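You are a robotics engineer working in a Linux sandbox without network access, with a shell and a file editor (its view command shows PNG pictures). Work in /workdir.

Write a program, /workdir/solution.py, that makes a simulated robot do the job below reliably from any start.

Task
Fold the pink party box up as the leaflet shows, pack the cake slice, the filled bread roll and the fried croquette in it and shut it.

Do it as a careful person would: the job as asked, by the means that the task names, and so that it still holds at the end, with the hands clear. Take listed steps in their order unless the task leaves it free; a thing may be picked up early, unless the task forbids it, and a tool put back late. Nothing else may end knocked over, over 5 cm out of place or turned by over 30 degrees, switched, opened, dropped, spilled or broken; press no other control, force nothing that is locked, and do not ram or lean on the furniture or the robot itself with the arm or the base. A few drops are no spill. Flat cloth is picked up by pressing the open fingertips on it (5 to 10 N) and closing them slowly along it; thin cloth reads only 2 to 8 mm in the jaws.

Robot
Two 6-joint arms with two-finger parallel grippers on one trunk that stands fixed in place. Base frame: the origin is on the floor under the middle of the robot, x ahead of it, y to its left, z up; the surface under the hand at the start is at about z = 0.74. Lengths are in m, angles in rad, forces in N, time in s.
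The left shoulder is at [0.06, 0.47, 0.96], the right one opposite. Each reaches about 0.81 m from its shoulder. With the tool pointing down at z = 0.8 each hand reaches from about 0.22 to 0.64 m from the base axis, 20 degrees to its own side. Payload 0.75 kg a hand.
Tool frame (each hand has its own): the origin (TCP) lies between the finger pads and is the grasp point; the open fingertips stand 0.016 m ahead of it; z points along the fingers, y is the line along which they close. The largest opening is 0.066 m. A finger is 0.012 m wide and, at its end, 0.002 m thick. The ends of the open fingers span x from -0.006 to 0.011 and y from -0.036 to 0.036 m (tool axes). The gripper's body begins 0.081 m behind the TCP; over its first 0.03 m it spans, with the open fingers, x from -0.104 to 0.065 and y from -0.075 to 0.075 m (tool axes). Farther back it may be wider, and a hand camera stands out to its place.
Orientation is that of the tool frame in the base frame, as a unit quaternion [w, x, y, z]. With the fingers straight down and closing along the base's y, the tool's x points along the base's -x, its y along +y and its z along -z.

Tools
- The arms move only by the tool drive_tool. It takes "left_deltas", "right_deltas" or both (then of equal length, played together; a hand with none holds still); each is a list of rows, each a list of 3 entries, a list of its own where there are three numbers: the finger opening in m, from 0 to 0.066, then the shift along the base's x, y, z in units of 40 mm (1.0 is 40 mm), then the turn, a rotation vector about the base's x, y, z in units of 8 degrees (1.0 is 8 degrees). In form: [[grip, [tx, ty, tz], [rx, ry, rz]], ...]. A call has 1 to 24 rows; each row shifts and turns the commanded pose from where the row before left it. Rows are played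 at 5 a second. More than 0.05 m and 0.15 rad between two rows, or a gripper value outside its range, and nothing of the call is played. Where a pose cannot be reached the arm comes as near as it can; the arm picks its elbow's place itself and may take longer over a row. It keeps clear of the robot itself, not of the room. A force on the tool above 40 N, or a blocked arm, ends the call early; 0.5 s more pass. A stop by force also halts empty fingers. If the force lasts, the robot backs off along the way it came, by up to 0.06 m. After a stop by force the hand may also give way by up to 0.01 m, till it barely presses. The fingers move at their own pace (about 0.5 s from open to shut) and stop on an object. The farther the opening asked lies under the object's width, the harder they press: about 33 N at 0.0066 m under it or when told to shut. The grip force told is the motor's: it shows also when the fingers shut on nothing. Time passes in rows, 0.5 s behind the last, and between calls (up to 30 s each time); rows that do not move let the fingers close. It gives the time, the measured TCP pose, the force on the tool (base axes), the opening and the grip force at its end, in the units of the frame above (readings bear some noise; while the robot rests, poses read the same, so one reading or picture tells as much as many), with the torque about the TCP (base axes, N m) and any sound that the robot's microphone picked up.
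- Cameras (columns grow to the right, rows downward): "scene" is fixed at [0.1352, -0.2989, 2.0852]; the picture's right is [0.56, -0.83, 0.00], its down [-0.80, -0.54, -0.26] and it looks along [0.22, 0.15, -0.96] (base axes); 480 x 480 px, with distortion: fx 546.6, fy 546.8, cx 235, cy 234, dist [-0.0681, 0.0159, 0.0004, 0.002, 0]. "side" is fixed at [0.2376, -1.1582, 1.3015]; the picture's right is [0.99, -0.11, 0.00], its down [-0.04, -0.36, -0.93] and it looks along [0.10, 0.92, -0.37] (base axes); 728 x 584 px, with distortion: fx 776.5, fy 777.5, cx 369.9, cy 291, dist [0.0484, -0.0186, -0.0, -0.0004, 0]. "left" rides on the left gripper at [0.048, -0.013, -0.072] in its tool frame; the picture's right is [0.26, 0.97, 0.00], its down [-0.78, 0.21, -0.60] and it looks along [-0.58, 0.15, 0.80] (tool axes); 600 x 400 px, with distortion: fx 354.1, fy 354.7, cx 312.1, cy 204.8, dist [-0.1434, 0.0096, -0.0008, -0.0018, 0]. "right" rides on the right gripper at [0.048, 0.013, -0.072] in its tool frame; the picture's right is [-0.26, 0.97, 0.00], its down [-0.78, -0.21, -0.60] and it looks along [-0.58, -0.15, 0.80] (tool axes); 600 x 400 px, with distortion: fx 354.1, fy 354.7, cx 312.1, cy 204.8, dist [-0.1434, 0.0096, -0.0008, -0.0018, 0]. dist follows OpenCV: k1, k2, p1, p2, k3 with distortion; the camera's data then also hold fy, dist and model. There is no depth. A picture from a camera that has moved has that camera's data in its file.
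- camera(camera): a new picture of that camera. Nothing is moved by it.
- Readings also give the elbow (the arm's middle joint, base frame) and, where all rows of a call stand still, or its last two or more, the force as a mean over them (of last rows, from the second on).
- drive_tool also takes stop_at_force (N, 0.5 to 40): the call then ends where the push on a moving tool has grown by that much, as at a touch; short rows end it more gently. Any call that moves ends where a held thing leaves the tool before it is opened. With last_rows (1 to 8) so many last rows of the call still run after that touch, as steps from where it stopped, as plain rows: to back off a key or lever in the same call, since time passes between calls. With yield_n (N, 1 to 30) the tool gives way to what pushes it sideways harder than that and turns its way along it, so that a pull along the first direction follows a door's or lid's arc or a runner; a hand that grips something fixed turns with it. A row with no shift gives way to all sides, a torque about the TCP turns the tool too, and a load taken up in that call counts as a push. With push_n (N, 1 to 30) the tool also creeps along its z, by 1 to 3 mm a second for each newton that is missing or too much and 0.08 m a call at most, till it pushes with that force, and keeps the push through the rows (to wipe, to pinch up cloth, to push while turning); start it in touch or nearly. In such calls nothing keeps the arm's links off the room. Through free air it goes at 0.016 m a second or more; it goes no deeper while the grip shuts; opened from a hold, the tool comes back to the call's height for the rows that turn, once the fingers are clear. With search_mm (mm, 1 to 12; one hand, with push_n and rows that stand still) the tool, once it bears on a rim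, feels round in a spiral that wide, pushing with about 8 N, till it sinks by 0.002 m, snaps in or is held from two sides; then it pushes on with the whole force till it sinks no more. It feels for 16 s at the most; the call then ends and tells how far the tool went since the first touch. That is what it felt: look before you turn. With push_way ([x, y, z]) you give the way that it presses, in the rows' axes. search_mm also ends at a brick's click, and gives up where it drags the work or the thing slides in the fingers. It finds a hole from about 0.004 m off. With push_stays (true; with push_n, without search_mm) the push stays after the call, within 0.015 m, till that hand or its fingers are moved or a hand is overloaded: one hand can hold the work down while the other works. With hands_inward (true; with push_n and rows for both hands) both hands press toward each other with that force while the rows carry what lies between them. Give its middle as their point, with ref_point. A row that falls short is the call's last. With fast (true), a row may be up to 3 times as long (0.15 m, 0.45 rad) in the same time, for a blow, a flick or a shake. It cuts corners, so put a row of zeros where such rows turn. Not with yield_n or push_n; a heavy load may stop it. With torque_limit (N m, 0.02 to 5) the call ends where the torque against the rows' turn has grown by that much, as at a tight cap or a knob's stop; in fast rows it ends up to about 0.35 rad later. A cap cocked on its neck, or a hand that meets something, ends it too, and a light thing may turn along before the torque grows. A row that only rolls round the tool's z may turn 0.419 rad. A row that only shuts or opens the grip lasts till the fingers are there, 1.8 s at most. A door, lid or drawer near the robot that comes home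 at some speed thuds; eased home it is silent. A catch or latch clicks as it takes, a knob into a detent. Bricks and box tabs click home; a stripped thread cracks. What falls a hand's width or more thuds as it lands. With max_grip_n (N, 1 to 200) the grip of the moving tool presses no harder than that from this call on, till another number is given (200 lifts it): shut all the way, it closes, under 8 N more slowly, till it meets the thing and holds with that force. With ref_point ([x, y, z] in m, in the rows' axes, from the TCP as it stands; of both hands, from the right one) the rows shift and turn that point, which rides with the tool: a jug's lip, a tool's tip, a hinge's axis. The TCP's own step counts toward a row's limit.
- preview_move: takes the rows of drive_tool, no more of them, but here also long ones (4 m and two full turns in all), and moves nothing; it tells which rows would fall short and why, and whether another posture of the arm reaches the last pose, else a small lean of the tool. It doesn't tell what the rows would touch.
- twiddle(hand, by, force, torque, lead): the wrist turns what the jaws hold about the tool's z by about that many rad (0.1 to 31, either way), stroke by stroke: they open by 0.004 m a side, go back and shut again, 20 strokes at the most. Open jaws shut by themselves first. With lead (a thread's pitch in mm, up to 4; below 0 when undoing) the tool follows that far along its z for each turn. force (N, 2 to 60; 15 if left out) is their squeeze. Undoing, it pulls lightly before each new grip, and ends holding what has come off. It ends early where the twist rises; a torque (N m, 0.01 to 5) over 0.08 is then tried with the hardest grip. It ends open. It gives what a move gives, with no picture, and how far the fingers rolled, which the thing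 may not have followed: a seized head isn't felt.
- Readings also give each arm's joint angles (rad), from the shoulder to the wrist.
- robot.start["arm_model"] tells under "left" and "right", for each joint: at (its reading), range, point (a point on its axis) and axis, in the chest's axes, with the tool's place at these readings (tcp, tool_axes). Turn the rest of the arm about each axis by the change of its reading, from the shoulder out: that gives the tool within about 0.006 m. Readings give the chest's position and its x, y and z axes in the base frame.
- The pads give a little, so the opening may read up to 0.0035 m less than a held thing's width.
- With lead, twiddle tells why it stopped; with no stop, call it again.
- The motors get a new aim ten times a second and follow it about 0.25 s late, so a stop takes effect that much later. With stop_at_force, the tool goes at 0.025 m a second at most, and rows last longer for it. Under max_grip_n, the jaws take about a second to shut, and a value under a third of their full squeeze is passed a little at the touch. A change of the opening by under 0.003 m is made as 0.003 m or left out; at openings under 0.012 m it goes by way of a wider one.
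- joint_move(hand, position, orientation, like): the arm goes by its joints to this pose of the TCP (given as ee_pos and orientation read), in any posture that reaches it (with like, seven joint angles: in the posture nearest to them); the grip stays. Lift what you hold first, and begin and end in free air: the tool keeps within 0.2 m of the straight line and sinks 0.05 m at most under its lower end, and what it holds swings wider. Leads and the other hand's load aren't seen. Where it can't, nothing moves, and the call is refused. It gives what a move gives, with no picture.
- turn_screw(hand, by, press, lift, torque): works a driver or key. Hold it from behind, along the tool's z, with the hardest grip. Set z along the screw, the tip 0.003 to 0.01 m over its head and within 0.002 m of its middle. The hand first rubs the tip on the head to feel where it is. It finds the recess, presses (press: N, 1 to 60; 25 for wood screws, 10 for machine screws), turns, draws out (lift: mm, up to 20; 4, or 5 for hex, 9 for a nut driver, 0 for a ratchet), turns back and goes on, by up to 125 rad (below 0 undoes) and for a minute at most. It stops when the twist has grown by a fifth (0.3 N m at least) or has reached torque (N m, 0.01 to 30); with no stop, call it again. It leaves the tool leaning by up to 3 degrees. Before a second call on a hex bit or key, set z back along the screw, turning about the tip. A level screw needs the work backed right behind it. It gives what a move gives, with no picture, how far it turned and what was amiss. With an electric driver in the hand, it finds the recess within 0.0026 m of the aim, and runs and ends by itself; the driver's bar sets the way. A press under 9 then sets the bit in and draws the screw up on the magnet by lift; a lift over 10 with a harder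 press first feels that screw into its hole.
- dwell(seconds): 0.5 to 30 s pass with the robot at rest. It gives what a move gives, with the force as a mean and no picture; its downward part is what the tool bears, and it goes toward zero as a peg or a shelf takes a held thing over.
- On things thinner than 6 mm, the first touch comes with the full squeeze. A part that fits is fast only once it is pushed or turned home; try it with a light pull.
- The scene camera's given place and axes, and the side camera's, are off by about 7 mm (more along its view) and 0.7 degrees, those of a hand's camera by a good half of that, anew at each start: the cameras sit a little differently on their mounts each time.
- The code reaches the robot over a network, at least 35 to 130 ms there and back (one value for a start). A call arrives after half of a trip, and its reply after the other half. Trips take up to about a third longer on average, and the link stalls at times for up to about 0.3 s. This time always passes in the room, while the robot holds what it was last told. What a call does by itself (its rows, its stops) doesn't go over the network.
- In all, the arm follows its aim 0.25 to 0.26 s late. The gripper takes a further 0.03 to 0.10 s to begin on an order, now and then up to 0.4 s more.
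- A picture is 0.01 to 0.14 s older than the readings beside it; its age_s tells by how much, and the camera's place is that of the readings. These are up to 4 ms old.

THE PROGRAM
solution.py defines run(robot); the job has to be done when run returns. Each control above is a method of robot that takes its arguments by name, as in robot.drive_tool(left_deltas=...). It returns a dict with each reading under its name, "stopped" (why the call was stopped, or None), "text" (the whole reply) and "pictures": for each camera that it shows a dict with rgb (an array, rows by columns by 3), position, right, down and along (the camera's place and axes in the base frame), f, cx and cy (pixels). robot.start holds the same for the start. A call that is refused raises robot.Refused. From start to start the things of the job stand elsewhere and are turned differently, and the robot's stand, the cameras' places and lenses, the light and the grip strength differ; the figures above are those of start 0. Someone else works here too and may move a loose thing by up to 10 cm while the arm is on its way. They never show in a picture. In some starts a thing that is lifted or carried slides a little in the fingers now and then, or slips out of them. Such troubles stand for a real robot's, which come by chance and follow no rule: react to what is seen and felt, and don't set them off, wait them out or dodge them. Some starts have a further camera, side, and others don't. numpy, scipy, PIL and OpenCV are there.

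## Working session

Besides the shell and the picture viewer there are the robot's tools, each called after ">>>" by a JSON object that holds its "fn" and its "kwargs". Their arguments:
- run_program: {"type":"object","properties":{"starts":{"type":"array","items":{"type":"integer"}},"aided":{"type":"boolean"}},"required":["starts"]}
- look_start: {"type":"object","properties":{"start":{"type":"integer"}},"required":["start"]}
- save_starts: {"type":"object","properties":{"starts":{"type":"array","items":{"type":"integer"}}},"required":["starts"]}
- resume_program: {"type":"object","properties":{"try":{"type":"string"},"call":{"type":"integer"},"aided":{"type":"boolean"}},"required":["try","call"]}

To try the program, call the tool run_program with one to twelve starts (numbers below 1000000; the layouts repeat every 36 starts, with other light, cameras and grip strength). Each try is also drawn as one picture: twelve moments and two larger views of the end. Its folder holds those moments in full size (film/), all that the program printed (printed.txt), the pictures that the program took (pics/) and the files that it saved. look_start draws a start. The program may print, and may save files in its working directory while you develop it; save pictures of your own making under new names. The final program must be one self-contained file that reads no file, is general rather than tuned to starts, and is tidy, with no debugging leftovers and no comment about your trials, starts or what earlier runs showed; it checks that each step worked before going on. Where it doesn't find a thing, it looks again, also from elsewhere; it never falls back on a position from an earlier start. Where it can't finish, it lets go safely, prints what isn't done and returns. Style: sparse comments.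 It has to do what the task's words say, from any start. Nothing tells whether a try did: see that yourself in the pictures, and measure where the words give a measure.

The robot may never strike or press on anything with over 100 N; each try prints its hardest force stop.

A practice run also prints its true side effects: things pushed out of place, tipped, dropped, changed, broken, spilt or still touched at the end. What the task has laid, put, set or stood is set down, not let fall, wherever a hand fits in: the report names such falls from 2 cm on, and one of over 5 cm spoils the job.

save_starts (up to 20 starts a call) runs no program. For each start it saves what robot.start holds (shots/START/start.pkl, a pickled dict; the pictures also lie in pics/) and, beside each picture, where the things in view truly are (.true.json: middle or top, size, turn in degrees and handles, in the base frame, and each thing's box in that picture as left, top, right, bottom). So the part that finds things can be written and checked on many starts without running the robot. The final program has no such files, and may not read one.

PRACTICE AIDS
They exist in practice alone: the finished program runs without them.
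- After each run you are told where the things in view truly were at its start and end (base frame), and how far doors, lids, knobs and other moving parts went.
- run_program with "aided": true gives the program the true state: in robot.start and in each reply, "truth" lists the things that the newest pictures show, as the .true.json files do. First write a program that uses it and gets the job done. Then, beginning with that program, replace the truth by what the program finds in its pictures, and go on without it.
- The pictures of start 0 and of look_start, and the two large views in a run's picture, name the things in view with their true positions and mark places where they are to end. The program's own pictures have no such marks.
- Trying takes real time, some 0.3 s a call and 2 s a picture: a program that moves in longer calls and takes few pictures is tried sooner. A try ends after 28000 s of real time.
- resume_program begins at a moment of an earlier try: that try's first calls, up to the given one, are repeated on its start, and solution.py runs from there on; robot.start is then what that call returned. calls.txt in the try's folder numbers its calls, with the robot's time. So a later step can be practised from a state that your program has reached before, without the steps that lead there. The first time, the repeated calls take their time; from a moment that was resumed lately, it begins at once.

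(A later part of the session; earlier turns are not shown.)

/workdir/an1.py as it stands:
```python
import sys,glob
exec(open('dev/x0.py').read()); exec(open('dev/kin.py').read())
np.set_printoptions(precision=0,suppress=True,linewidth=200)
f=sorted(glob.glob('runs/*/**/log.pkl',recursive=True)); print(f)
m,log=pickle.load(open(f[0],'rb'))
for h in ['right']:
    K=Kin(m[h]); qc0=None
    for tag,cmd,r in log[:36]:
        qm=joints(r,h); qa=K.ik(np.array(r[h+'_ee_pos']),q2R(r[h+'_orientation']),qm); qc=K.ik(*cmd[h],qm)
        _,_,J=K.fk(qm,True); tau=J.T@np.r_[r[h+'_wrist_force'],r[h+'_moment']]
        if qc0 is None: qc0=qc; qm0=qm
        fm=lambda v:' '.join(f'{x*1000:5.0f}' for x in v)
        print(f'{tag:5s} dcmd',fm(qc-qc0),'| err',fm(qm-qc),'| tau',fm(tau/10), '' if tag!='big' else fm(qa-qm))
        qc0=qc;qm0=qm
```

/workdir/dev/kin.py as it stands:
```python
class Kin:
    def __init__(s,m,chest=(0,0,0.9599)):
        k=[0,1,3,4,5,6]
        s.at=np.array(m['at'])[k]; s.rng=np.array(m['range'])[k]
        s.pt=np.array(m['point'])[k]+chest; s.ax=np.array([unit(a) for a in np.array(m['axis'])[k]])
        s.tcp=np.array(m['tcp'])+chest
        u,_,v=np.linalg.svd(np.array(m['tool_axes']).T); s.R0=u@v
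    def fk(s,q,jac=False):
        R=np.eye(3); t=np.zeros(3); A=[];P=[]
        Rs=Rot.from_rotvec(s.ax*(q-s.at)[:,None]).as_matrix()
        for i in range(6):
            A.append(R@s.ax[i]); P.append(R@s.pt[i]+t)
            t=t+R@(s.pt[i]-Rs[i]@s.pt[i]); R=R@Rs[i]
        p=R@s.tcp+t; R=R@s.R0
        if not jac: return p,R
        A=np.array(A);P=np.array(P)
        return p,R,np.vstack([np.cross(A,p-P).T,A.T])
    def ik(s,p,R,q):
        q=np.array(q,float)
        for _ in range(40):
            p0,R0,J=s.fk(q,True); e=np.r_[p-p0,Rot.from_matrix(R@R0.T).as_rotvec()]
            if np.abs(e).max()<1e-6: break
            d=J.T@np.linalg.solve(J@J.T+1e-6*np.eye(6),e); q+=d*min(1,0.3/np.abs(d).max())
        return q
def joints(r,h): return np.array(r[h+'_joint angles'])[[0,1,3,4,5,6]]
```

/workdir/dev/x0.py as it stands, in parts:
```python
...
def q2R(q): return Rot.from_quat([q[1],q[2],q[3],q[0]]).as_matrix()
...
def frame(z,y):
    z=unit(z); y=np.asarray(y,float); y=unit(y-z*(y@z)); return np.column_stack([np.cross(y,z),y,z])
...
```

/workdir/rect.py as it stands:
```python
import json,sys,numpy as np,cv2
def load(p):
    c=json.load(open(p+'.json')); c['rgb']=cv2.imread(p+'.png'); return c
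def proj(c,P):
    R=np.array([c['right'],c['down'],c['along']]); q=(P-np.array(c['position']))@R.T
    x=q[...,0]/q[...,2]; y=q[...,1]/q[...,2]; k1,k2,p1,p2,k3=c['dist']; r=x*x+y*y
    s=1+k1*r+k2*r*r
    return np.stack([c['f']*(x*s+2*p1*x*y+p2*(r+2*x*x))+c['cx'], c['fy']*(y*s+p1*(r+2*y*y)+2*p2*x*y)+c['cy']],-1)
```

>>> {"fn": "run_program", "kwargs": {"starts": [0,1], "aided": true}}

```text
start 0: the program ran to its end; ended at 149 s after 102 calls; force stops 0; side effects: none; picture: runs/008_start0/film.png
truly, at the start (base frame, m): pink party box middle [0.442, 0.023, 0.741], turned 6.0 degrees; cake slice middle [0.299, -0.232, 0.754], turned -64.0 degrees; pink party box inside top [0.442, 0.025, 0.743], turned 6.0 degrees; filled bread roll middle [0.508, -0.228, 0.754], turned -114.0 degrees; fried croquette middle [0.609, -0.286, 0.75], turned 136.0 degrees; pink party box left side middle [0.332, 0.012, 0.741], turned to -0.0 degrees (shut 90.0, open 0.0); pink party box inner wall middle [0.459, -0.136, 0.741], turned to -0.0 degrees (shut 90.0, open 0.0); pink party box left front ear middle [0.342, -0.08, 0.741], turned to -0.0 degrees (shut 90.0, open 0.0); pink party box left back ear middle [0.322, 0.104, 0.741], turned to 0.0 degrees (shut 90.0, open 0.0); pink party box wall top middle [0.455, -0.104, 0.741], turned to -0.0 degrees (shut 90.0, open 0.0); pink party box front wall middle [0.452, -0.072, 0.741], turned to -0.0 degrees (shut 90.0, open 0.0); pink party box back wall middle [0.432, 0.119, 0.741], turned to -0.0 degrees (shut 90.0, open 0.0); pink party box left lid wing middle [0.324, 0.201, 0.741], turned to 0.0 degrees (shut 90.0, open 0.0); pink party box lid middle [0.422, 0.209, 0.741], turned to -0.0 degrees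 (shut 90.0, open 0.0); pink party box right side middle [0.552, 0.035, 0.741], turned to -0.0 degrees (shut 90.0, open 0.0); pink party box right front ear middle [0.562, -0.057, 0.741], turned to -0.0 degrees (shut 90.0, open 0.0)
truly, at the end (base frame, m): pink party box middle [0.442, 0.023, 0.741], turned 6.0 degrees; cake slice middle [0.299, -0.232, 0.754], turned -64.0 degrees; pink party box inside top [0.442, 0.025, 0.743], turned 6.0 degrees; filled bread roll middle [0.508, -0.228, 0.754], turned -114.0 degrees; fried croquette middle [0.609, -0.286, 0.75], turned 136.0 degrees; pink party box left lid wing middle [0.324, 0.201, 0.741], turned to 0.0 degrees (shut 90.0, open 0.0); pink party box lid middle [0.422, 0.209, 0.741], turned to -0.0 degrees (shut 90.0, open 0.0); pink party box back wall middle [0.432, 0.119, 0.741], turned to -0.0 degrees (shut 90.0, open 0.0); pink party box left back ear middle [0.322, 0.104, 0.741], turned to 0.0 degrees (shut 90.0, open 0.0); pink party box left front ear middle [0.342, -0.08, 0.741], turned to -0.0 degrees (shut 90.0, open 0.0); pink party box lid flap middle [0.413, 0.294, 0.741], turned to -0.0 degrees (shut 90.0, open 0.0); pink party box left side middle [0.332, 0.012, 0.741], turned to -0.0 degrees (shut 90.0, open 0.0); pink party box wall top middle [0.455, -0.104, 0.741], turned to -0.0 degrees (shut 90.0, open 0.0); pink party box inner wall middle [0.459, -0.136, 0.741], turned to -0.0 degrees (shut 90.0, open 0.0); pink party box front wall middle [0.452, -0.072, 0.741], turned to -0.0 degrees (shut 90.0, open 0.0); pink party box right lid wing middle [0.519, 0.222, 0.741], turned to 0.0 degrees (shut 90.0, open 0.0)
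truly, parts that move: pink party box left side turns from 90 (shut) to 0 (open) degrees: -0 at the start, -0 to -0 on the way, -0 at the end; pink party box inner wall turns from 90 (shut) to 0 (open) degrees: -0 at the start, -0 to -0 on the way, -0 at the end; pink party box left front ear turns from 90 (shut) to 0 (open) degrees: -0 at the start, -0 to -0 on the way, -0 at the end; pink party box left back ear turns from 90 (shut) to 0 (open) degrees: 0 at the start, 0 to 0 on the way, 0 at the end; pink party box wall top turns from 90 (shut) to 0 (open) degrees: -0 at the start, -0 to -0 on the way, -0 at the end; pink party box front wall turns from 90 (shut) to 0 (open) degrees: -0 at the start, -0 to -0 on the way, -0 at the end; pink party box back wall turns from 90 (shut) to 0 (open) degrees: -0 at the start, -0 to -0 on the way, -0 at the end; pink party box left lid wing turns from 90 (shut) to 0 (open) degrees: 0 at the start, 0 to 0 on the way, 0 at the end
895.7] e=[-0.7 -7.7 -0.8] r=[ 0.7 -1.  -1.5] F=[ 5.6 -4.  -1.8] g=66.1 r: p=[ 374.  -157.6  833.3] e=[-0.1 -2.4 -2.9] r=[-0.4  0.9 -1. ] F=[3.  2.1 1.3] g=66.1  |  box=[0.442, 0.023, 0.741],6.0,t0
#87  l: p=[440.5 195.6 897.5] e=[-2.3 -9.1 -2.7] r=[ 1.  -0.3 -1.3] F=[ 6.1 -4.8 -1.1] g=66.1 r: p=[ 351.  -130.8  850.8] e=[ -3.6  -7.  -14.8] r=[-1.9  1.4 -0.2] F=[ 0.1  0.8 -3.7] g=66.1  |  box=[0.442, 0.023, 0.741],6.0,t0
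#88  l: p=[426.4 195.2 888.9] e=[ 1.8 -6.   2.9] r=[ 0.3 -1.2 -0.4] F=[ 3.8 -2.2  0.6] g=66.1 r: p=[ 341.4 -131.2  854.5] e=[ 0.4 -1.9 -9.5] r=[-1.   1.1 -1.2] F=[ 6.   6.  -2.2] g=66.1  |  box=[0.442, 0.023, 0.741],6.0,t0
#89  l: p=[414.1 186.6 884.8] e=[-1.8 -2.4  2.2] r=[ 0.1 -0.5 -0.3] F=[-5.1  4.9  0.2] g=66.1 r: p=[ 384.2 -137.8  873.8] e=[ -7.4  -4.5 -16.3] r=[-1.8  2.1 -0.1] F=[ 0.   0.4 -4.5] g=66.1  |  box=[0.442, 0.023, 0.741],6.0,t0
#90  l: p=[415.5 186.1 887.7] e=[-4.2 -6.4  1.2] r=[-0.  -0.3 -0.8] F=[-3.8  3.1  0.3] g=66.1 r: p=[ 389.5 -140.7  873.7] e=[ -5.5  -2.5 -11.7] r=[-1.3  1.7 -0.5] F=[ 0.5  1.5 -2.3] g=66.1  |  box=[0.442, 0.023, 0.741],6.0,t0
#91  l: p=[403.6 184.  881.2] e=[ 2.9 -6.4  7.8] r=[-0.3 -1.4 -0.7] F=[ 0.8 -0.1  1.9] g=66.1 r: p=[ 387.6 -146.9  874.1] e=[ -1.9   0.7 -11.1] r=[-1.3  1.  -0.4] F=[ 6.4  5.9 -2. ] g=66.1  |  box=[0.442, 0.023, 0.741],6.0,t0
#92  l: p=[389.2 180.2 858. ] e=[ 1.8 -5.8  8.9] r=[-0.6 -1.  -0.6] F=[ 1.2 -0.2  2.3] g=66.1 r: p=[ 345.2 -142.   876.1] e=[  2.3  -2.7 -10.4] r=[-1.1  1.  -1. ] F=[ 5.6  5.2 -2.8] g=66.1  |  box=[0.442, 0.023, 0.741],6.0,t0
#93  l: p=[383.6 178.7 857.6] e=[-2.8 -1.5 -1. ] r=[ 0.2 -0.1 -1.2] F=[-2.1  3.5 -1.3] g=66.1 r: p=[ 350.6 -149.3  875.2] e=[-2.1  0.6 -9.8] r=[-1.   1.3 -0.6] F=[ 5.5  5.8 -1.6] g=66.1  |  box=[0.442, 0.023, 0.741],6.0,t0
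#94  l: p=[377.4 166.5 859.3] e=[ 0.8 -4.2 -2.2] r=[ 0.3 -0.1 -0.9] F=[ 6.3 -5.6 -2.5] g=66.1 r: p=[ 326.9 -130.   884.6] e=[-0.7 -6.3 -4.8] r=[-0.8  0.5 -0. ] F=[-5.5 -4.6 -0.4] g=66.1  |  box=[0.442, 0.023, 0.741],6.0,t0
#95  l: p=[373.2 163.5 860.2] e=[-0.9 -3.1 -4.9] r=[ 0.8 -0.2 -1.6] F=[ 2.4 -1.7 -3.5] g=66.1 r: p=[ 329.9 -125.3  887.4] e=[-3.6 -4.4 -7. ] r=[-1.   0.7  0.2] F=[-3.9 -3.7 -0.5] g=66.1  |  box=[0.442, 0.023, 0.741],6.0,t0
#96  l: p=[370.7 159.5 867.5] e=[-2.2 -1.5 -7.4] r=[ 0.9  0.4 -1.1] F=[ 0.5  0.3 -4. ] g=66.1 r: p=[ 318.6 -121.9  888.5] e=[ 3.9 -3.2 -7.6] r=[-0.9  0.5 -0.8] F=[4.1 3.6 0.1] g=66.1  |  box=[0.442, 0.023, 0.741],6.0,t0

start 1: the program ran to its end; ended at 155 s after 102 calls; force stops 0; side effects: none; picture: runs/008_start1/film.png
truly, at the start (base frame, m): pink party box middle [0.387, 0.149, 0.741], turned -9.0 degrees; cake slice middle [0.549, -0.069, 0.754], turned -142.0 degrees; pink party box inside top [0.387, 0.151, 0.743], turned -9.0 degrees; filled bread roll middle [0.313, -0.157, 0.754], turned 87.0 degrees; fried croquette middle [0.393, -0.122, 0.75], turned -25.0 degrees; pink party box back wall middle [0.403, 0.244, 0.741], turned to -0.0 degrees (shut 90.0, open 0.0); pink party box left side middle [0.278, 0.167, 0.741], turned to -0.0 degrees (shut 90.0, open 0.0); pink party box left back ear middle [0.293, 0.259, 0.741], turned to 0.0 degrees (shut 90.0, open 0.0); pink party box front wall middle [0.371, 0.055, 0.741], turned to -0.0 degrees (shut 90.0, open 0.0); pink party box right side middle [0.496, 0.131, 0.741], turned to -0.0 degrees (shut 90.0, open 0.0); pink party box right back ear middle [0.511, 0.222, 0.741], turned to 0.0 degrees (shut 90.0, open 0.0); pink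 party box lid middle [0.418, 0.333, 0.741], turned to -0.0 degrees (shut 90.0, open 0.0); pink party box left front ear middle [0.263, 0.076, 0.741], turned to -0.0 degrees (shut 90.0, open 0.0); pink party box wall top middle [0.366, 0.023, 0.741], turned to -0.0 degrees (shut 90.0, open 0.0); pink party box right front ear middle [0.481, 0.04, 0.741], turned to -0.0 degrees (shut 90.0, open 0.0); pink party box left lid wing middle [0.321, 0.352, 0.741], turned to 0.0 degrees (shut 90.0, open 0.0)
truly, at the end (base frame, m): pink party box middle [0.387, 0.149, 0.741], turned -9.0 degrees; cake slice middle [0.549, -0.069, 0.754], turned -142.0 degrees; pink party box inside top [0.387, 0.151, 0.743], turned -9.0 degrees; filled bread roll middle [0.313, -0.157, 0.754], turned 87.0 degrees; fried croquette middle [0.393, -0.122, 0.75], turned -25.0 degrees; pink party box back wall middle [0.403, 0.244, 0.741], turned to -0.0 degrees (shut 90.0, open 0.0); pink party box left side middle [0.278, 0.167, 0.741], turned to -0.0 degrees (shut 90.0, open 0.0); pink party box front wall middle [0.371, 0.055, 0.741], turned to -0.0 degrees (shut 90.0, open 0.0); pink party box left back ear middle [0.293, 0.259, 0.741], turned to 0.0 degrees (shut 90.0, open 0.0); pink party box right side middle [0.496, 0.131, 0.741], turned to -0.0 degrees (shut 90.0, open 0.0); pink party box left front ear middle [0.263, 0.076, 0.741], turned to -0.0 degrees (shut 90.0, open 0.0); pink party box wall top middle [0.366, 0.023, 0.741], turned to -0.0 degrees (shut 90.0, open 0.0); pink party box right back ear middle [0.511, 0.222, 0.741], turned to 0.0 degrees (shut 90.0, open 0.0); pink party box inner wall middle [0.36, -0.009, 0.741], turned to -0.0 degrees (shut 90.0, open 0.0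); pink party box right front ear middle [0.481, 0.04, 0.741], turned to -0.0 degrees (shut 90.0, open 0.0); pink party box lid middle [0.418, 0.333, 0.741], turned to -0.0 degrees (shut 90.0, open 0.0)
truly, parts that move: pink party box back wall turns from 90 (shut) to 0 (open) degrees: -0 at the start, -0 to -0 on the way, -0 at the end; pink party box left side turns from 90 (shut) to 0 (open) degrees: -0 at the start, -0 to -0 on the way, -0 at the end; pink party box left back ear turns from 90 (shut) to 0 (open) degrees: 0 at the start, 0 to 0 on the way, 0 at the end; pink party box front wall turns from 90 (shut) to 0 (open) degrees: -0 at the start, -0 to -0 on the way, -0 at the end; pink party box right side turns from 90 (shut) to 0 (open) degrees: -0 at the start, -0 to -0 on the way, -0 at the end; pink party box right back ear turns from 90 (shut) to 0 (open) degrees: 0 at the start, 0 to 0 on the way, 0 at the end; pink party box lid turns from 90 (shut) to 0 (open) degrees: -0 at the start, -0 to -0 on the way, -0 at the end; pink party box left front ear turns from 90 (shut) to 0 (open) degrees: -0 at the start, -0 to -0 on the way, -0 at the end
 892.9] e=[-1.3 -1.2 -3.6] r=[ 0.2  0.6 -0.7] F=[ 5.  -3.  -1.8] g=66.1 r: p=[ 378.5 -160.   839.5] e=[ 4.4 -4.8  3.3] r=[-0.3  0.5  0.9] F=[ 0.6  0.2 -0.5] g=66.1  |  box=[0.387, 0.149, 0.741],-9.0,t0
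#87  l: p=[439.5 201.8 895.7] e=[-3.3 -2.9 -4.5] r=[ 0.   1.1 -0.4] F=[ 6.3 -4.7 -0.8] g=66.1 r: p=[ 355.  -132.5  857. ] e=[ 0.4 -8.7 -8.6] r=[-1.1  1.   1.5] F=[-0.2 -0.2 -3.9] g=66.1  |  box=[0.387, 0.149, 0.741],-9.0,t0
#88  l: p=[425.3 200.3 889.3] e=[ 0.8 -0.9  3.3] r=[-0.6  0.1  0. ] F=[ 3.9 -1.8  1.3] g=66.1 r: p=[ 345.6 -133.2  862. ] e=[ 4.6 -3.9 -2. ] r=[-0.5  0.7  0.8] F=[ 5.3  5.6 -3.3] g=66.1  |  box=[0.387, 0.149, 0.741],-9.0,t0
#89  l: p=[412.3 190.8 884.8] e=[-3.6  1.8  2.2] r=[-0.5  0.6  0.6] F=[-5.6  4.1  0. ] g=66.1 r: p=[ 387.6 -137.5  881.5] e=[-4.  -4.2 -8.6] r=[-1.3  1.7  1.4] F=[-1.6  0.3 -2.5] g=66.1  |  box=[0.387, 0.149, 0.741],-9.0,t0
#90  l: p=[413.2 191.7 886.1] e=[-6.5 -0.8 -0.4] r=[-0.5  1.1 -0. ] F=[-4.4  3.1 -1.1] g=66.1 r: p=[ 393.9 -139.3  882.4] e=[-1.1 -1.1 -3. ] r=[-0.5  1.   1.6] F=[ 0.7  1.3 -0.9] g=66.1  |  box=[0.387, 0.149, 0.741],-9.0,t0
#91  l: p=[402.2 190.6 879.7] e=[1.5 0.2 6.3] r=[-0.8  0.2  0.2] F=[-0.9  0.9  1.6] g=66.1 r: p=[ 390.7 -148.4  881.8] e=[ 1.2 -0.8 -3.4] r=[-0.4  0.7  1.7] F=[ 5.5  5.4 -1.4] g=66.1  |  box=[0.387, 0.149, 0.741],-9.0,t0
#92  l: p=[388.9 184.9 856.7] e=[ 1.5 -1.1  7.6] r=[-1.1  0.4  0.4] F=[ 0.9 -1.2  2.8] g=66.1 r: p=[ 348.  -142.8  884.3] e=[ 5.1 -3.5 -2.2] r=[-0.6  0.7  1.2] F=[ 6.5  4.1 -0.9] g=66.1  |  box=[0.387, 0.149, 0.741],-9.0,t0
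#93  l: p=[383.1 182.7 855.9] e=[-3.3  2.5 -2.7] r=[-0.4  1.2 -0.4] F=[ 0.6  1.3 -1.8] g=66.1 r: p=[ 353.3 -151.7  882.3] e=[ 0.6 -1.8 -2.7] r=[-0.5  1.1  1.7] F=[ 5.9  5.6 -0.5] g=66.1  |  box=[0.387, 0.149, 0.741],-9.0,t0
#94  l: p=[376.1 171.4 858.9] e=[-0.5  0.7 -2.6] r=[ 0.2  1.5 -0.2] F=[ 6.1 -4.6 -2.3] g=66.1 r: p=[ 330.2 -131.5  892.2] e=[ 2.6 -7.8  2.8] r=[-0.2  0.   1.5] F=[-4.6 -5.5  0. ] g=66.1  |  box=[0.387, 0.149, 0.741],-9.0,t0
#95  l: p=[373.7 167.8 861.8] e=[-0.4  1.2 -3.3] r=[ 0.2  1.  -0.5] F=[ 5.5 -4.  -1.6] g=66.1 r: p=[ 331.  -127.3  893.1] e=[-2.5 -6.4 -1.3] r=[-0.4  0.7  2.3] F=[-3.9 -3.  -0.7] g=66.1  |  box=[0.387, 0.149, 0.741],-9.0,t0
#96  l: p=[368.6 164.3 867.5] e=[-4.3  3.3 -7.4] r=[ 0.5  1.8 -0.3] F=[ 0.3  0.4 -4.1] g=66.1 r: p=[ 321.1 -122.9  894.9] e=[ 6.4 -4.2 -1.2] r=[-0.1  0.4  0.6] F=[ 4.9  4.3 -0.7] g=66.1  |  box=[0.387, 0.149, 0.741],-9.0,t0
```

```bash
cd /workdir; sed -i 's/log\[:54\]/log[:36]/' an1.py; python3 an1.py
```

```text
['runs/008_start0/log.pkl', 'runs/008_start1/log.pkl']
start dcmd     0     0     0     0     0     0 | err     1    -1     1     0    -1     3 | tau   -10   -25   -27    -8    -6     0 
big   dcmd   -72   354     0   621  -355   405 | err    10    -6    -4   -21    -3    19 | tau     9   -82   -76     6    -2   -14     0    -1     1    -0    -1     0
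still dcmd     0     0    -0    -0     0     0 | err    10    -4    -2   -21    -3    19 | tau    22   -70   -42    -0    16   -15 
small dcmd   -20   -12    20   -30    30   -30 | err    13     8    -3   -13    -9    28 | tau   -50     9  -137    33   -98    13 
small dcmd    -8     5     8    12   -12    12 | err    15     1    -2   -22    -9    18 | tau    -9   -44  -139    16   -57   -11 
small dcmd    50    30    50    75    75    75 | err     6   -12    -2   -22   -13    20 | tau     4   -92   -51     4     7   -12 
small dcmd   -20   -12   -20   -30    30    30 | err    13     2    11   -13   -11    21 | tau    70    84   164   -25    56    -9 
small dcmd    -8     5     8    12   -12    12 | err    14    -3     3   -25    -3    23 | tau    13   -11    22   -18    23    -9 
small dcmd   -20   -12   -20    30   -30    30 | err    12     7    16   -25    -6    21 | tau     9   130   111   -54     4   -15 
small dcmd    -8     5    -8    12   -12    12 | err    13     0    10   -27    -3    23 | tau    70    77   109   -30    42   -14 
small dcmd    50   -30    50   -75    75    75 | err     3    10    -6   -18    -8    19 | tau  -115    40  -186    -0  -157    -6 
small dcmd    50   -30   -50    75   -75    75 | err     3    12     7   -25     1    27 | tau   -14   162   122   -66    -4   -14 
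small dcmd   -20   -12   -20   -30    30    30 | err    13    11    13   -19    -6    21 | tau    50   171   140   -36     1    -9 
small dcmd    20   -12   -20   -30    30   -30 | err     3     8    14   -21    -8    35 | tau   -27   160   127   -37    -9    10 
small dcmd    50    30   -50   -75   -75    75 | err     2   -12    13   -17     0    21 | tau    23    47   223   -47   122    -6 
small dcmd    50   -30    50    75    75   -75 | err     3    11    -9   -28    -3    33 | tau  -111     8  -216    17  -155     7 
small dcmd    -8    -5    -8   -12    12    12 | err    13    11     1   -21    -3    21 | tau   -38    65   -75    -0   -87    -6 
dwell dcmd    -0    -0    -0    -0     0     0 | err    11     9    -1   -21    -3    21 | tau     9    91   -28     6   -66    -6 
big   dcmd    62    45   277  -492  -951 -1052 | err     3   -11     3    31    -1   -32 | tau     7  -128  -145     4   -49     2    -1    -1    -1     4    -0    -6
still dcmd     0    -0     0     0     0    -0 | err     0   -11     3    54    -1   -51 | tau    22  -121  -108     6   -31     3 
small dcmd     8     5    -8    12   -12   -12 | err    -8    -8    11    66    -3   -65 | tau    25   -90    28     4    26     2 
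small dcmd   -20   -12   -20    30   -30   -30 | err     1     4    19    59    -5   -62 | tau    33   128   214    -4    94    -3 
small dcmd     8     5     8   -12    12   -12 | err    -7    -1    11    85    -3   -91 | tau   -42    60   111    -9    36    -5 
small dcmd     8     5     8   -12   -12    12 | err    -8    -6     3    69    -3   -74 | tau   -71  -133  -129    -8   -50    -5 
small dcmd    -8    -5     8    12   -12    12 | err     0    -1     0   103    -0  -107 | tau   -64   -64  -101    -4   -41    -3 
small dcmd   -50   -30   -50   -75   -75    75 | err     3    17    15   244    -5  -243 | tau    79   208   173    -1    82    -1 
small dcmd   -20   -12    20   -29   -30   -31 | err     5    17    -3   269     6  -261 | tau   -30   109  -110    13   -38    12 
small dcmd    20    12   -20   -31    30   -29 | err    -6     3    17   309   -12  -307 | tau    40    27    88     2    32     1 
small dcmd   -20    12    20    31   -30   -31 | err     7    -7    -1   316    -0  -312 | tau   -31   -82   -75     6   -27     6 
small dcmd     8     5     8    11    12    13 | err    -1    -9     3   321    -8  -327 | tau   -35   -79   -68   -13   -38   -13 
small dcmd     0    -9     4   255    -9  -259 | err    -1     0    -1    70     1   -69 | tau   -60   -78   -72    -9   -41    -9 
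small dcmd    40   -15    36  -195     9   319 | err    -6    15     1   303    -1  -310 | tau   -16   -27  -158   -15   -65   -15 
small dcmd    -8     5     8    12    12    12 | err     2    10     4   291    -8  -294 | tau   -49    43   -90    -3   -48    -3 
small dcmd    20   -12    20    30    30    30 | err    -4    19     3    97    -6   -92 | tau   -22    75  -144    -3   -62    -3 
dwell dcmd     0    -0    -0    -0     0     0 | err    -4    17     7    87    -6   -85 | tau    -7    64  -123     0   -51    -0 
big   dcmd    42     3  -107   179   814   251 | err    -1    -5    19    -8    -9     1 | tau    17    10   197   -38   111   -13     0    -1    -0     0     1     1
```

```bash
cd /workdir; cat > an1.py <<'E'
import sys,glob
exec(open('dev/x0.py').read()); exec(open('dev/kin.py').read())
from scipy.optimize import least_squares
np.set_printoptions(precision=1,suppress=True,linewidth=200)
for f in sorted(glob.glob('runs/008*/log.pkl')):
  m,log=pickle.load(open(f,'rb'))
  for h in ['left','right']:
    K=Kin(m[h]); Q=np.array([joints(r,h) for _,_,r in log]); tags=np.array([t for t,_,_ in log])
    dq=np.vstack([Q[:1]*0,np.diff(Q,axis=0)])
    rows=[];rhs=[];idx=[]
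    Js=[];E=[]
    for i,(tag,cmd,r) in enumerate(log):
        _,_,J=K.fk(Q[i],True); e=np.r_[np.array(r[h+'_ee_pos'])-cmd[h][0],Rot.from_matrix(q2R(r[h+'_orientation'])@cmd[h][1].T).as_rotvec()]
        if tag=='small' and (np.abs(dq[i])>0.006).all() and abs(Q[i,4])>0.3:
            g=J[2]
            A=np.hstack([np.block([[np.eye(3),np.zeros((3,3))],[np.zeros((3,3)),cmd[h][1]]]),-J*np.sign(dq[i]),-(J*g)[:,1:5],-(J*np.sign(dq[i])*np.abs(g))[:,[1,2]]])
            W=np.array([1,1,1,.2,.2,.2])[:,None]
            rows.append(A*W); rhs.append(e*W[:,0])
    A=np.vstack(rows); y=np.concatenate(rhs)
    for n in (12,16,18):
        x=np.linalg.lstsq(A[:,:n],y,rcond=None)[0]
        print(f[5:15],h,len(rows),'off',x[:6]*1000,'lag',x[6:12]*1000,'sag',x[12:]*1000,'res',(y-A[:,:n]@x).reshape(-1,6).std(0)*1000)
    print('   start rot',Rot.from_matrix(log[0][1][h][1].T@frame(-Z,Y)).as_rotvec()*1000, log[0][1][h][0]*1000)
E
python3 an1.py
```

```text
008_start0 left 31 off [ -1.9  -3.7   1.2 -10.8 -11.8  14.1] lag [ 6.5 10.9  6.8  4.7  1.9  5. ] sag [] res [1.3 3.1 1.8 1.5 2.5 2. ]
008_start0 left 31 off [ -1.8  -4.3  11.9   3.3 -24.   17.9] lag [ 6.9 12.   7.6  3.1  3.5  4.9] sag [ 65.9 -14.2  56.2 -63.1] res [1.1 2.7 0.9 1.6 1.4 1.9]
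008_start0 left 31 off [ -1.5  -4.5  11.3   2.6 -23.4  17.6] lag [ 6.9 -9.  -4.1  3.1  3.7  4.8] sag [ 61.3  -9.8  64.  -60.   48.2  41.4] res [1.2 2.7 0.8 1.6 1.3 1.9]
   start rot [ 22. -10.  -6.] [ 289.3    5.6 1061.8]
008_start0 right 35 off [-2.5 -2.  -5.1 12.8  5.3  8.5] lag [ 5.1 11.5  9.3  2.1  2.4  5.6] sag [] res [0.7 0.8 1.8 1.6 1.8 0.8]
008_start0 right 35 off [-1.2 -0.6  5.8 -4.2 -9.8  2. ] lag [ 4.7 10.2  8.4  2.7  2.4  6.4] sag [67.5  1.4 41.4 75.6] res [0.7 0.7 1.3 0.4 0.9 0.6]
008_start0 right 35 off [ -0.9  -0.3   5.6  -4.4 -10.1   2.2] lag [  4.8 -12.1  15.3   2.6   2.4   6.2] sag [ 63.3   6.7  48.3  55.3  56.1 -26.6] res [0.8 0.7 1.  0.4 0.8 0.6]
   start rot [-10. -18.   6.] [ 343.  -318.   985.3]
008_start1 left 35 off [-2.3  0.7 -0.1  1.6 -3.  -4.7] lag [ 4.8 10.8  7.1  4.1  2.8  5.4] sag [] res [0.7 1.2 1.7 1.4 1.8 1.1]
008_start1 left 35 off [ -1.1  -0.5  10.8  15.7 -18.1   0.4] lag [ 5.1 11.9  8.3  3.9  2.8  5.7] sag [62.7 -5.5 23.7  5.1] res [0.6 0.9 0.8 0.6 0.5 0.5]
008_start1 left 35 off [ -0.9  -0.7  10.7  16.  -18.1   0.3] lag [5.1 2.9 3.8 3.8 2.8 5.7] sag [61.2 -2.5 29.8  8.4 20.8 16.1] res [0.6 0.9 0.7 0.6 0.5 0.5]
   start rot [ 16. -18.  -4.] [376.9 178.7 975.6]
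008_start1 right 35 off [  0.3  -3.    1.    6.7   5.5 -15.3] lag [ 5.7 11.6  8.7  3.2  1.8  3.1] sag [] res [1.4 1.2 1.3 2.3 1.3 3. ]
008_start1 right 35 off [  6.9   2.1  12.2 -17.7 -14.7 -23.9] lag [5.5 9.1 7.5 4.1 2.6 3.8] sag [ 36.1  83.6  52.4 -59.3] res [1.1 0.8 1.2 0.8 0.7 2.4]
008_start1 right 35 off [  6.9   2.1  12.2 -17.8 -14.6 -23.8] lag [ 5.5 13.9  9.8  4.1  2.6  3.8] sag [ 36.4  84.3  54.1 -57.3 -11.8  -9.5] res [1.1 0.9 1.2 0.9 0.7 2.4]
   start rot [-14. -16.   4.] [ 415.1 -206.6  972.7]
```

```bash
cd /workdir; grep -c "out of reach" runs/008*/printed.txt; cat > r1.py <<'E'
from rect import *
import sys
def rectify(c,cen,yaw,s=3,z=0.743):
    ys,xs=np.meshgrid(np.arange(-210*s,320*s)/s,np.arange(-160*s,160*s)/s)
    a=np.radians(yaw); P=np.stack([cen[0]+(xs*np.cos(a)-ys*np.sin(a))/1000,cen[1]+(xs*np.sin(a)+ys*np.cos(a))/1000,xs*0+z],-1)
    uv=proj(c,P).astype(np.float32)
    return cv2.remap(c['rgb'],uv[...,0],uv[...,1],cv2.INTER_CUBIC)
if __name__=='__main__':
    ims=[rectify(load('runs/005_start0/pics/'+n),(0.442,0.023),6.2,1.5) for n in ['015_left','017_left','020_left','025_right','027_right','000_left']]
    for im in ims:
        for x in(-139.7,-81.5,81.5,139.7): cv2.line(im,(0,int((x+160)*1.5)),(900,int((x+160)*1.5)),(0,255,0),1)
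        for y in(-188.5,-66.6,66.7,124.6,247.1): cv2.line(im,(int((y+210)*1.5),0),(int((y+210)*1.5),900),(0,255,0),1)
    cv2.imwrite('v/a.png',np.vstack([np.hstack(ims[i:i+2]) for i in(0,2,4)]))
E
python3 r1.py
```

```text
runs/008_start0/printed.txt:1
runs/008_start1/printed.txt:0
```

View /workdir/v/a.png

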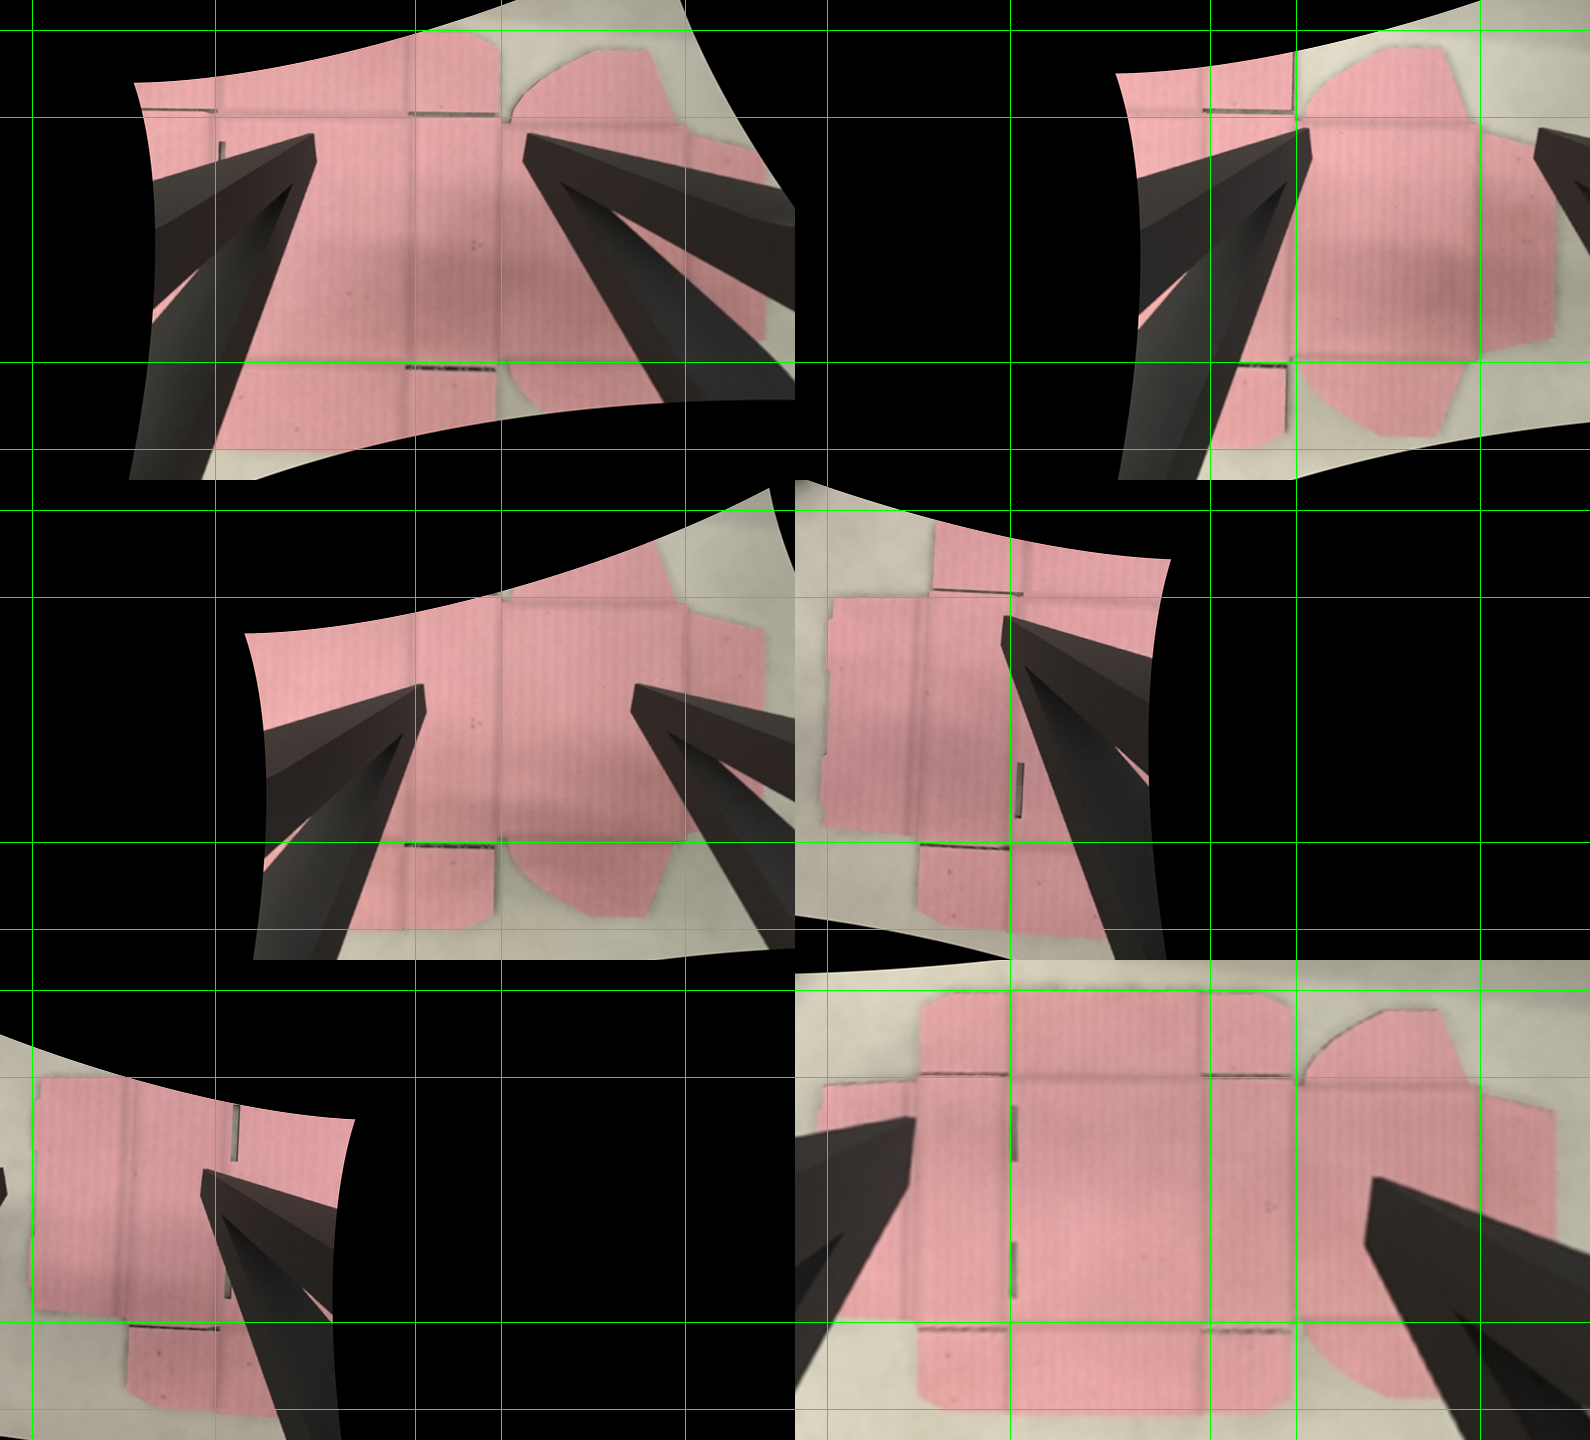

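```bash
cd /workdir; cat > dev/x1.py <<'E'
import numpy as np, time, cv2, pickle
from scipy.spatial.transform import Rotation as Rot
np.set_printoptions(precision=1,suppress=True,linewidth=160)
D=np.pi/180
def unit(v): v=np.asarray(v,float); return v/np.linalg.norm(v)
def q2R(q): return Rot.from_quat([q[1],q[2],q[3],q[0]]).as_matrix()
def rot(axis,deg): return Rot.from_rotvec(unit(axis)*deg*D).as_matrix()
def rv(R): return Rot.from_matrix(R).as_rotvec()
def frame(z,y):
    z=unit(z); y=np.asarray(y,float); y=unit(y-z*(y@z)); return np.column_stack([np.cross(y,z),y,z])
X,Y,Z=np.eye(3)
TIP=np.array([0.0,0,0.016])
LAG=np.array([5.3,11.3,8.3,3.5,2.6,5.5])*1e-3
SAG=np.array([0,63,0,0,40,0])*1e-3
KP=np.array([110,130,170,50,60,25.])
E
cat dev/kin.py >> dev/x1.py; cat >> dev/x1.py <<'E'
class Arm:
    def __init__(s,start,h):
        s.h=h; s.kin=Kin(start['arm_model'][h]); s.bias=np.zeros(6); s.read(start)
        s.side=-np.sign(s.sag(s.q))*0.0; s.qd=s.q.copy(); s.load=np.zeros(6)
        s.cmd=s.kin.fk(s.q-s.sag(s.q)); s.g=min(0.066,start[h+'_grip_width']); s.gd=s.g
    def sag(s,q): return -SAG*s.kin.fk(q,True)[2][2]
    def read(s,r):
        s.p=np.array(r[s.h+'_ee_pos']); s.R=q2R(r[s.h+'_orientation']); s.q=s.kin.ik(s.p,s.R,joints(r,s.h))
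        s.tip=s.p+s.R@TIP; s.F=np.array(r[s.h+'_wrist_force']); s.width=r[s.h+'_grip_width']
    def row(s,P,R,g,F):
        q=s.kin.ik(P-R@TIP,R,s.qd); _,_,J=s.kin.fk(q,True)
        s.side=np.clip(s.side+(q-s.qd)/0.002,-1,1); s.qd=q
        s.load=J.T@np.r_[F,np.cross(R@TIP,F)]/KP
        p,Rc=s.kin.fk(q+SAG*J[2]-s.bias+LAG*s.side+s.load)
        dp=p-s.cmd[0]; dr=rv(Rc@s.cmd[1].T); k=max(1,np.linalg.norm(dp)/0.0495,np.linalg.norm(dr)/0.149)
        dp/=k; dr/=k; s.cmd=(s.cmd[0]+dp,Rot.from_rotvec(dr).as_matrix()@s.cmd[1])
        return [float(g),list(dp/0.04),list(dr/(8*D))]
    def aim(s):
        p,R=s.kin.fk(s.qd); return p+R@TIP,R
class Bot:
    def __init__(s,robot):
        s.robot=robot; s.r=robot.start; s.T={}; s.n=0
        s.a={h:Arm(robot.start,h) for h in('left','right')}; s.note(s.r)
        for a in s.a.values(): a.Fd=np.zeros(3)
    def note(s,r):
        s.cur={t['name'].replace('pink party box ','').replace('pink party ',''):t for t in r.get('truth',[])}
        s.T.update(s.cur)
    def pic(s,c):
        r=s.robot.camera(camera=c); s.n+=1; s.note(r); return r['pictures'][c]
    def ang(s):
        ab=lambda n:''.join(w[0] for w in n.split()) if n!='lid' else 'lid'
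        if 'box' not in s.T: return ''
        b=s.T['box']
        return ' '.join(f"{ab(n)}={t['now']:.0f}" for n,t in sorted(s.cur.items()) if 'now' in t and abs(t['now'])>0.6)+f" box={b['centre'][0]*1000:.0f},{b['centre'][1]*1000:.0f},{b['yaw']:.0f}"+(f" t{b['tilt']}" if b['tilt'] else '')
    def go(s,left=None,right=None,v=0.03,w=6,hold=0,tag='',free=False,quiet=False,**kw):
        ways={}
        for h,way in(('left',left),('right',right)):
            if way is None: continue
            if isinstance(way,tuple): way=[way]
            a=s.a[h]; o=[];g=a.g;P,R=a.aim()
            for e in way:
                e=tuple(e)+(None,)*4
                P=P if e[0] is None else np.array(e[0],float); R=R if e[1] is None else e[1]; g=g if e[2] is None else e[2]
                o.append((P,R,g,np.zeros(3) if e[3] is None else np.array(e[3],float)))
            ways[h]=o
        m=max(len(w_) for w_ in ways.values())
        for h in ways: ways[h]+= [ways[h][-1]]*(m-len(ways[h]))
        n=[1]*m
        for h,way in ways.items():
            p,R=s.a[h].aim(); F=s.a[h].Fd
            for i,(p1,R1,g,F1) in enumerate(way):
                n[i]=max(n[i],*np.ceil([np.linalg.norm(p1-p)/v-1e-3,np.linalg.norm(rv(R1@R.T))/(w*D)-1e-3,np.linalg.norm(F1-F)/4]).astype(int)); p,R,F=p1,R1,F1
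        rows={}
        for h,way in ways.items():
            a=s.a[h]; p,R=a.aim(); g=a.g; F=a.Fd; out=[]
            for (p1,R1,g1,F1),k in zip(way,n):
                d=rv(R1@R.T)
                for i in range(1,k+1):
                    t=i/k; out.append(a.row(p+(p1-p)*t,Rot.from_rotvec(d*t).as_matrix()@R,g+(g1-g)*t,F+(F1-F)*t))
                p,R,g,F=p1,R1,g1,F1
            a.g=g; a.Fd=F; rows[h]=out+[[g,[0,0,0],[0,0,0]]]*hold
        N=len(next(iter(rows.values())))
        for i in range(0,N,24):
            s.r=s.robot.drive_tool(**{h+'_deltas':r[i:i+24] for h,r in rows.items()},**kw); s.n+=1
            if s.r['stopped']: break
        s.note(s.r)
        extra=[l for l in s.r['text'].split('\n') if not l.startswith(('time','left_','right_','chest','left joints','right joints'))]
        msg=f"#{s.n} {tag} "
        for a in s.a.values(): a.read(s.r)
        for h,way in ways.items():
            a=s.a[h]; P,R=a.aim()
            msg+=f"{h[0]}: e={(a.tip-P)*1000} r={np.linalg.norm(rv(a.R@R.T))/D:.1f} F={np.round(a.F).astype(int)} g={a.width*1000:.1f} "
            if free: a.bias+=0.8*(a.q-a.qd); a.qd=a.q.copy()
        if not quiet or extra: print(msg,'|',s.ang(),*extra)
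        return s.r
def boxframe(b):
    t=b.T['box']; c=np.array(t['centre']); c[2]=0.74; R=rot(Z,t['yaw'])
    return (lambda x,y,z:c+R@np.array([x,y,z])/1000),R
E
cat > dev/e3.py <<'E'
def run(robot):
    b=Bot(robot); B,Rb=boxframe(b)
    RL=rot(X,-35)@frame(-Z,Y)
    RR=Rb@rot(X,10)@rot(Y,-20)@frame(-Z,-X)
    b.go(left=(B(30,50,60),RL,0.0),right=(B(-150,-40,100),RR,0.0),free=True)
    b.go(left=(B(30,50,15),),right=(B(-150,-40,15),),v=0.015,free=True)
    b.go(left=[(B(30,50,3),),(None,None,None,[0,0,-12])],right=(B(-150,-40,0),),v=0.004)
    B,Rb=boxframe(b)
    b.pic('side')
    b.go(right=[(B(-141,-40,0),None,None,[0,0,-1]),(None,None,None,Rb@[5,0,-1])],v=0.004)
    def arc(a,r,f=0): return (B(-81.5-r*np.cos(a*D),-40,r*np.sin(a*D)),None,None,Rb@[f*np.cos(a*D),0,-f*np.sin(a*D)])
    for a in (5,10,20,30,45):
        b.go(right=arc(a,59,5),v=0.004,tag=f'a{a}')
    for a in (60,75):
        b.go(right=arc(a,46),v=0.004,tag=f'a{a}')
    b.pic('side')
    for a in (90,110,130,150):
        b.go(right=[arc(a-15,46),arc(a,46)],v=0.008,tag=f'a{a}')
        b.go(right=[arc(a-30,46),arc(60,46),arc(40,46)],v=0.008,hold=3,tag=f'back')
    b.pic('side')
    for i in range(3):
        b.note(robot.dwell(seconds=10)); print(b.ang())
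E
cat dev/x1.py dev/e3.py > solution.py
```

```text
(no output)
```

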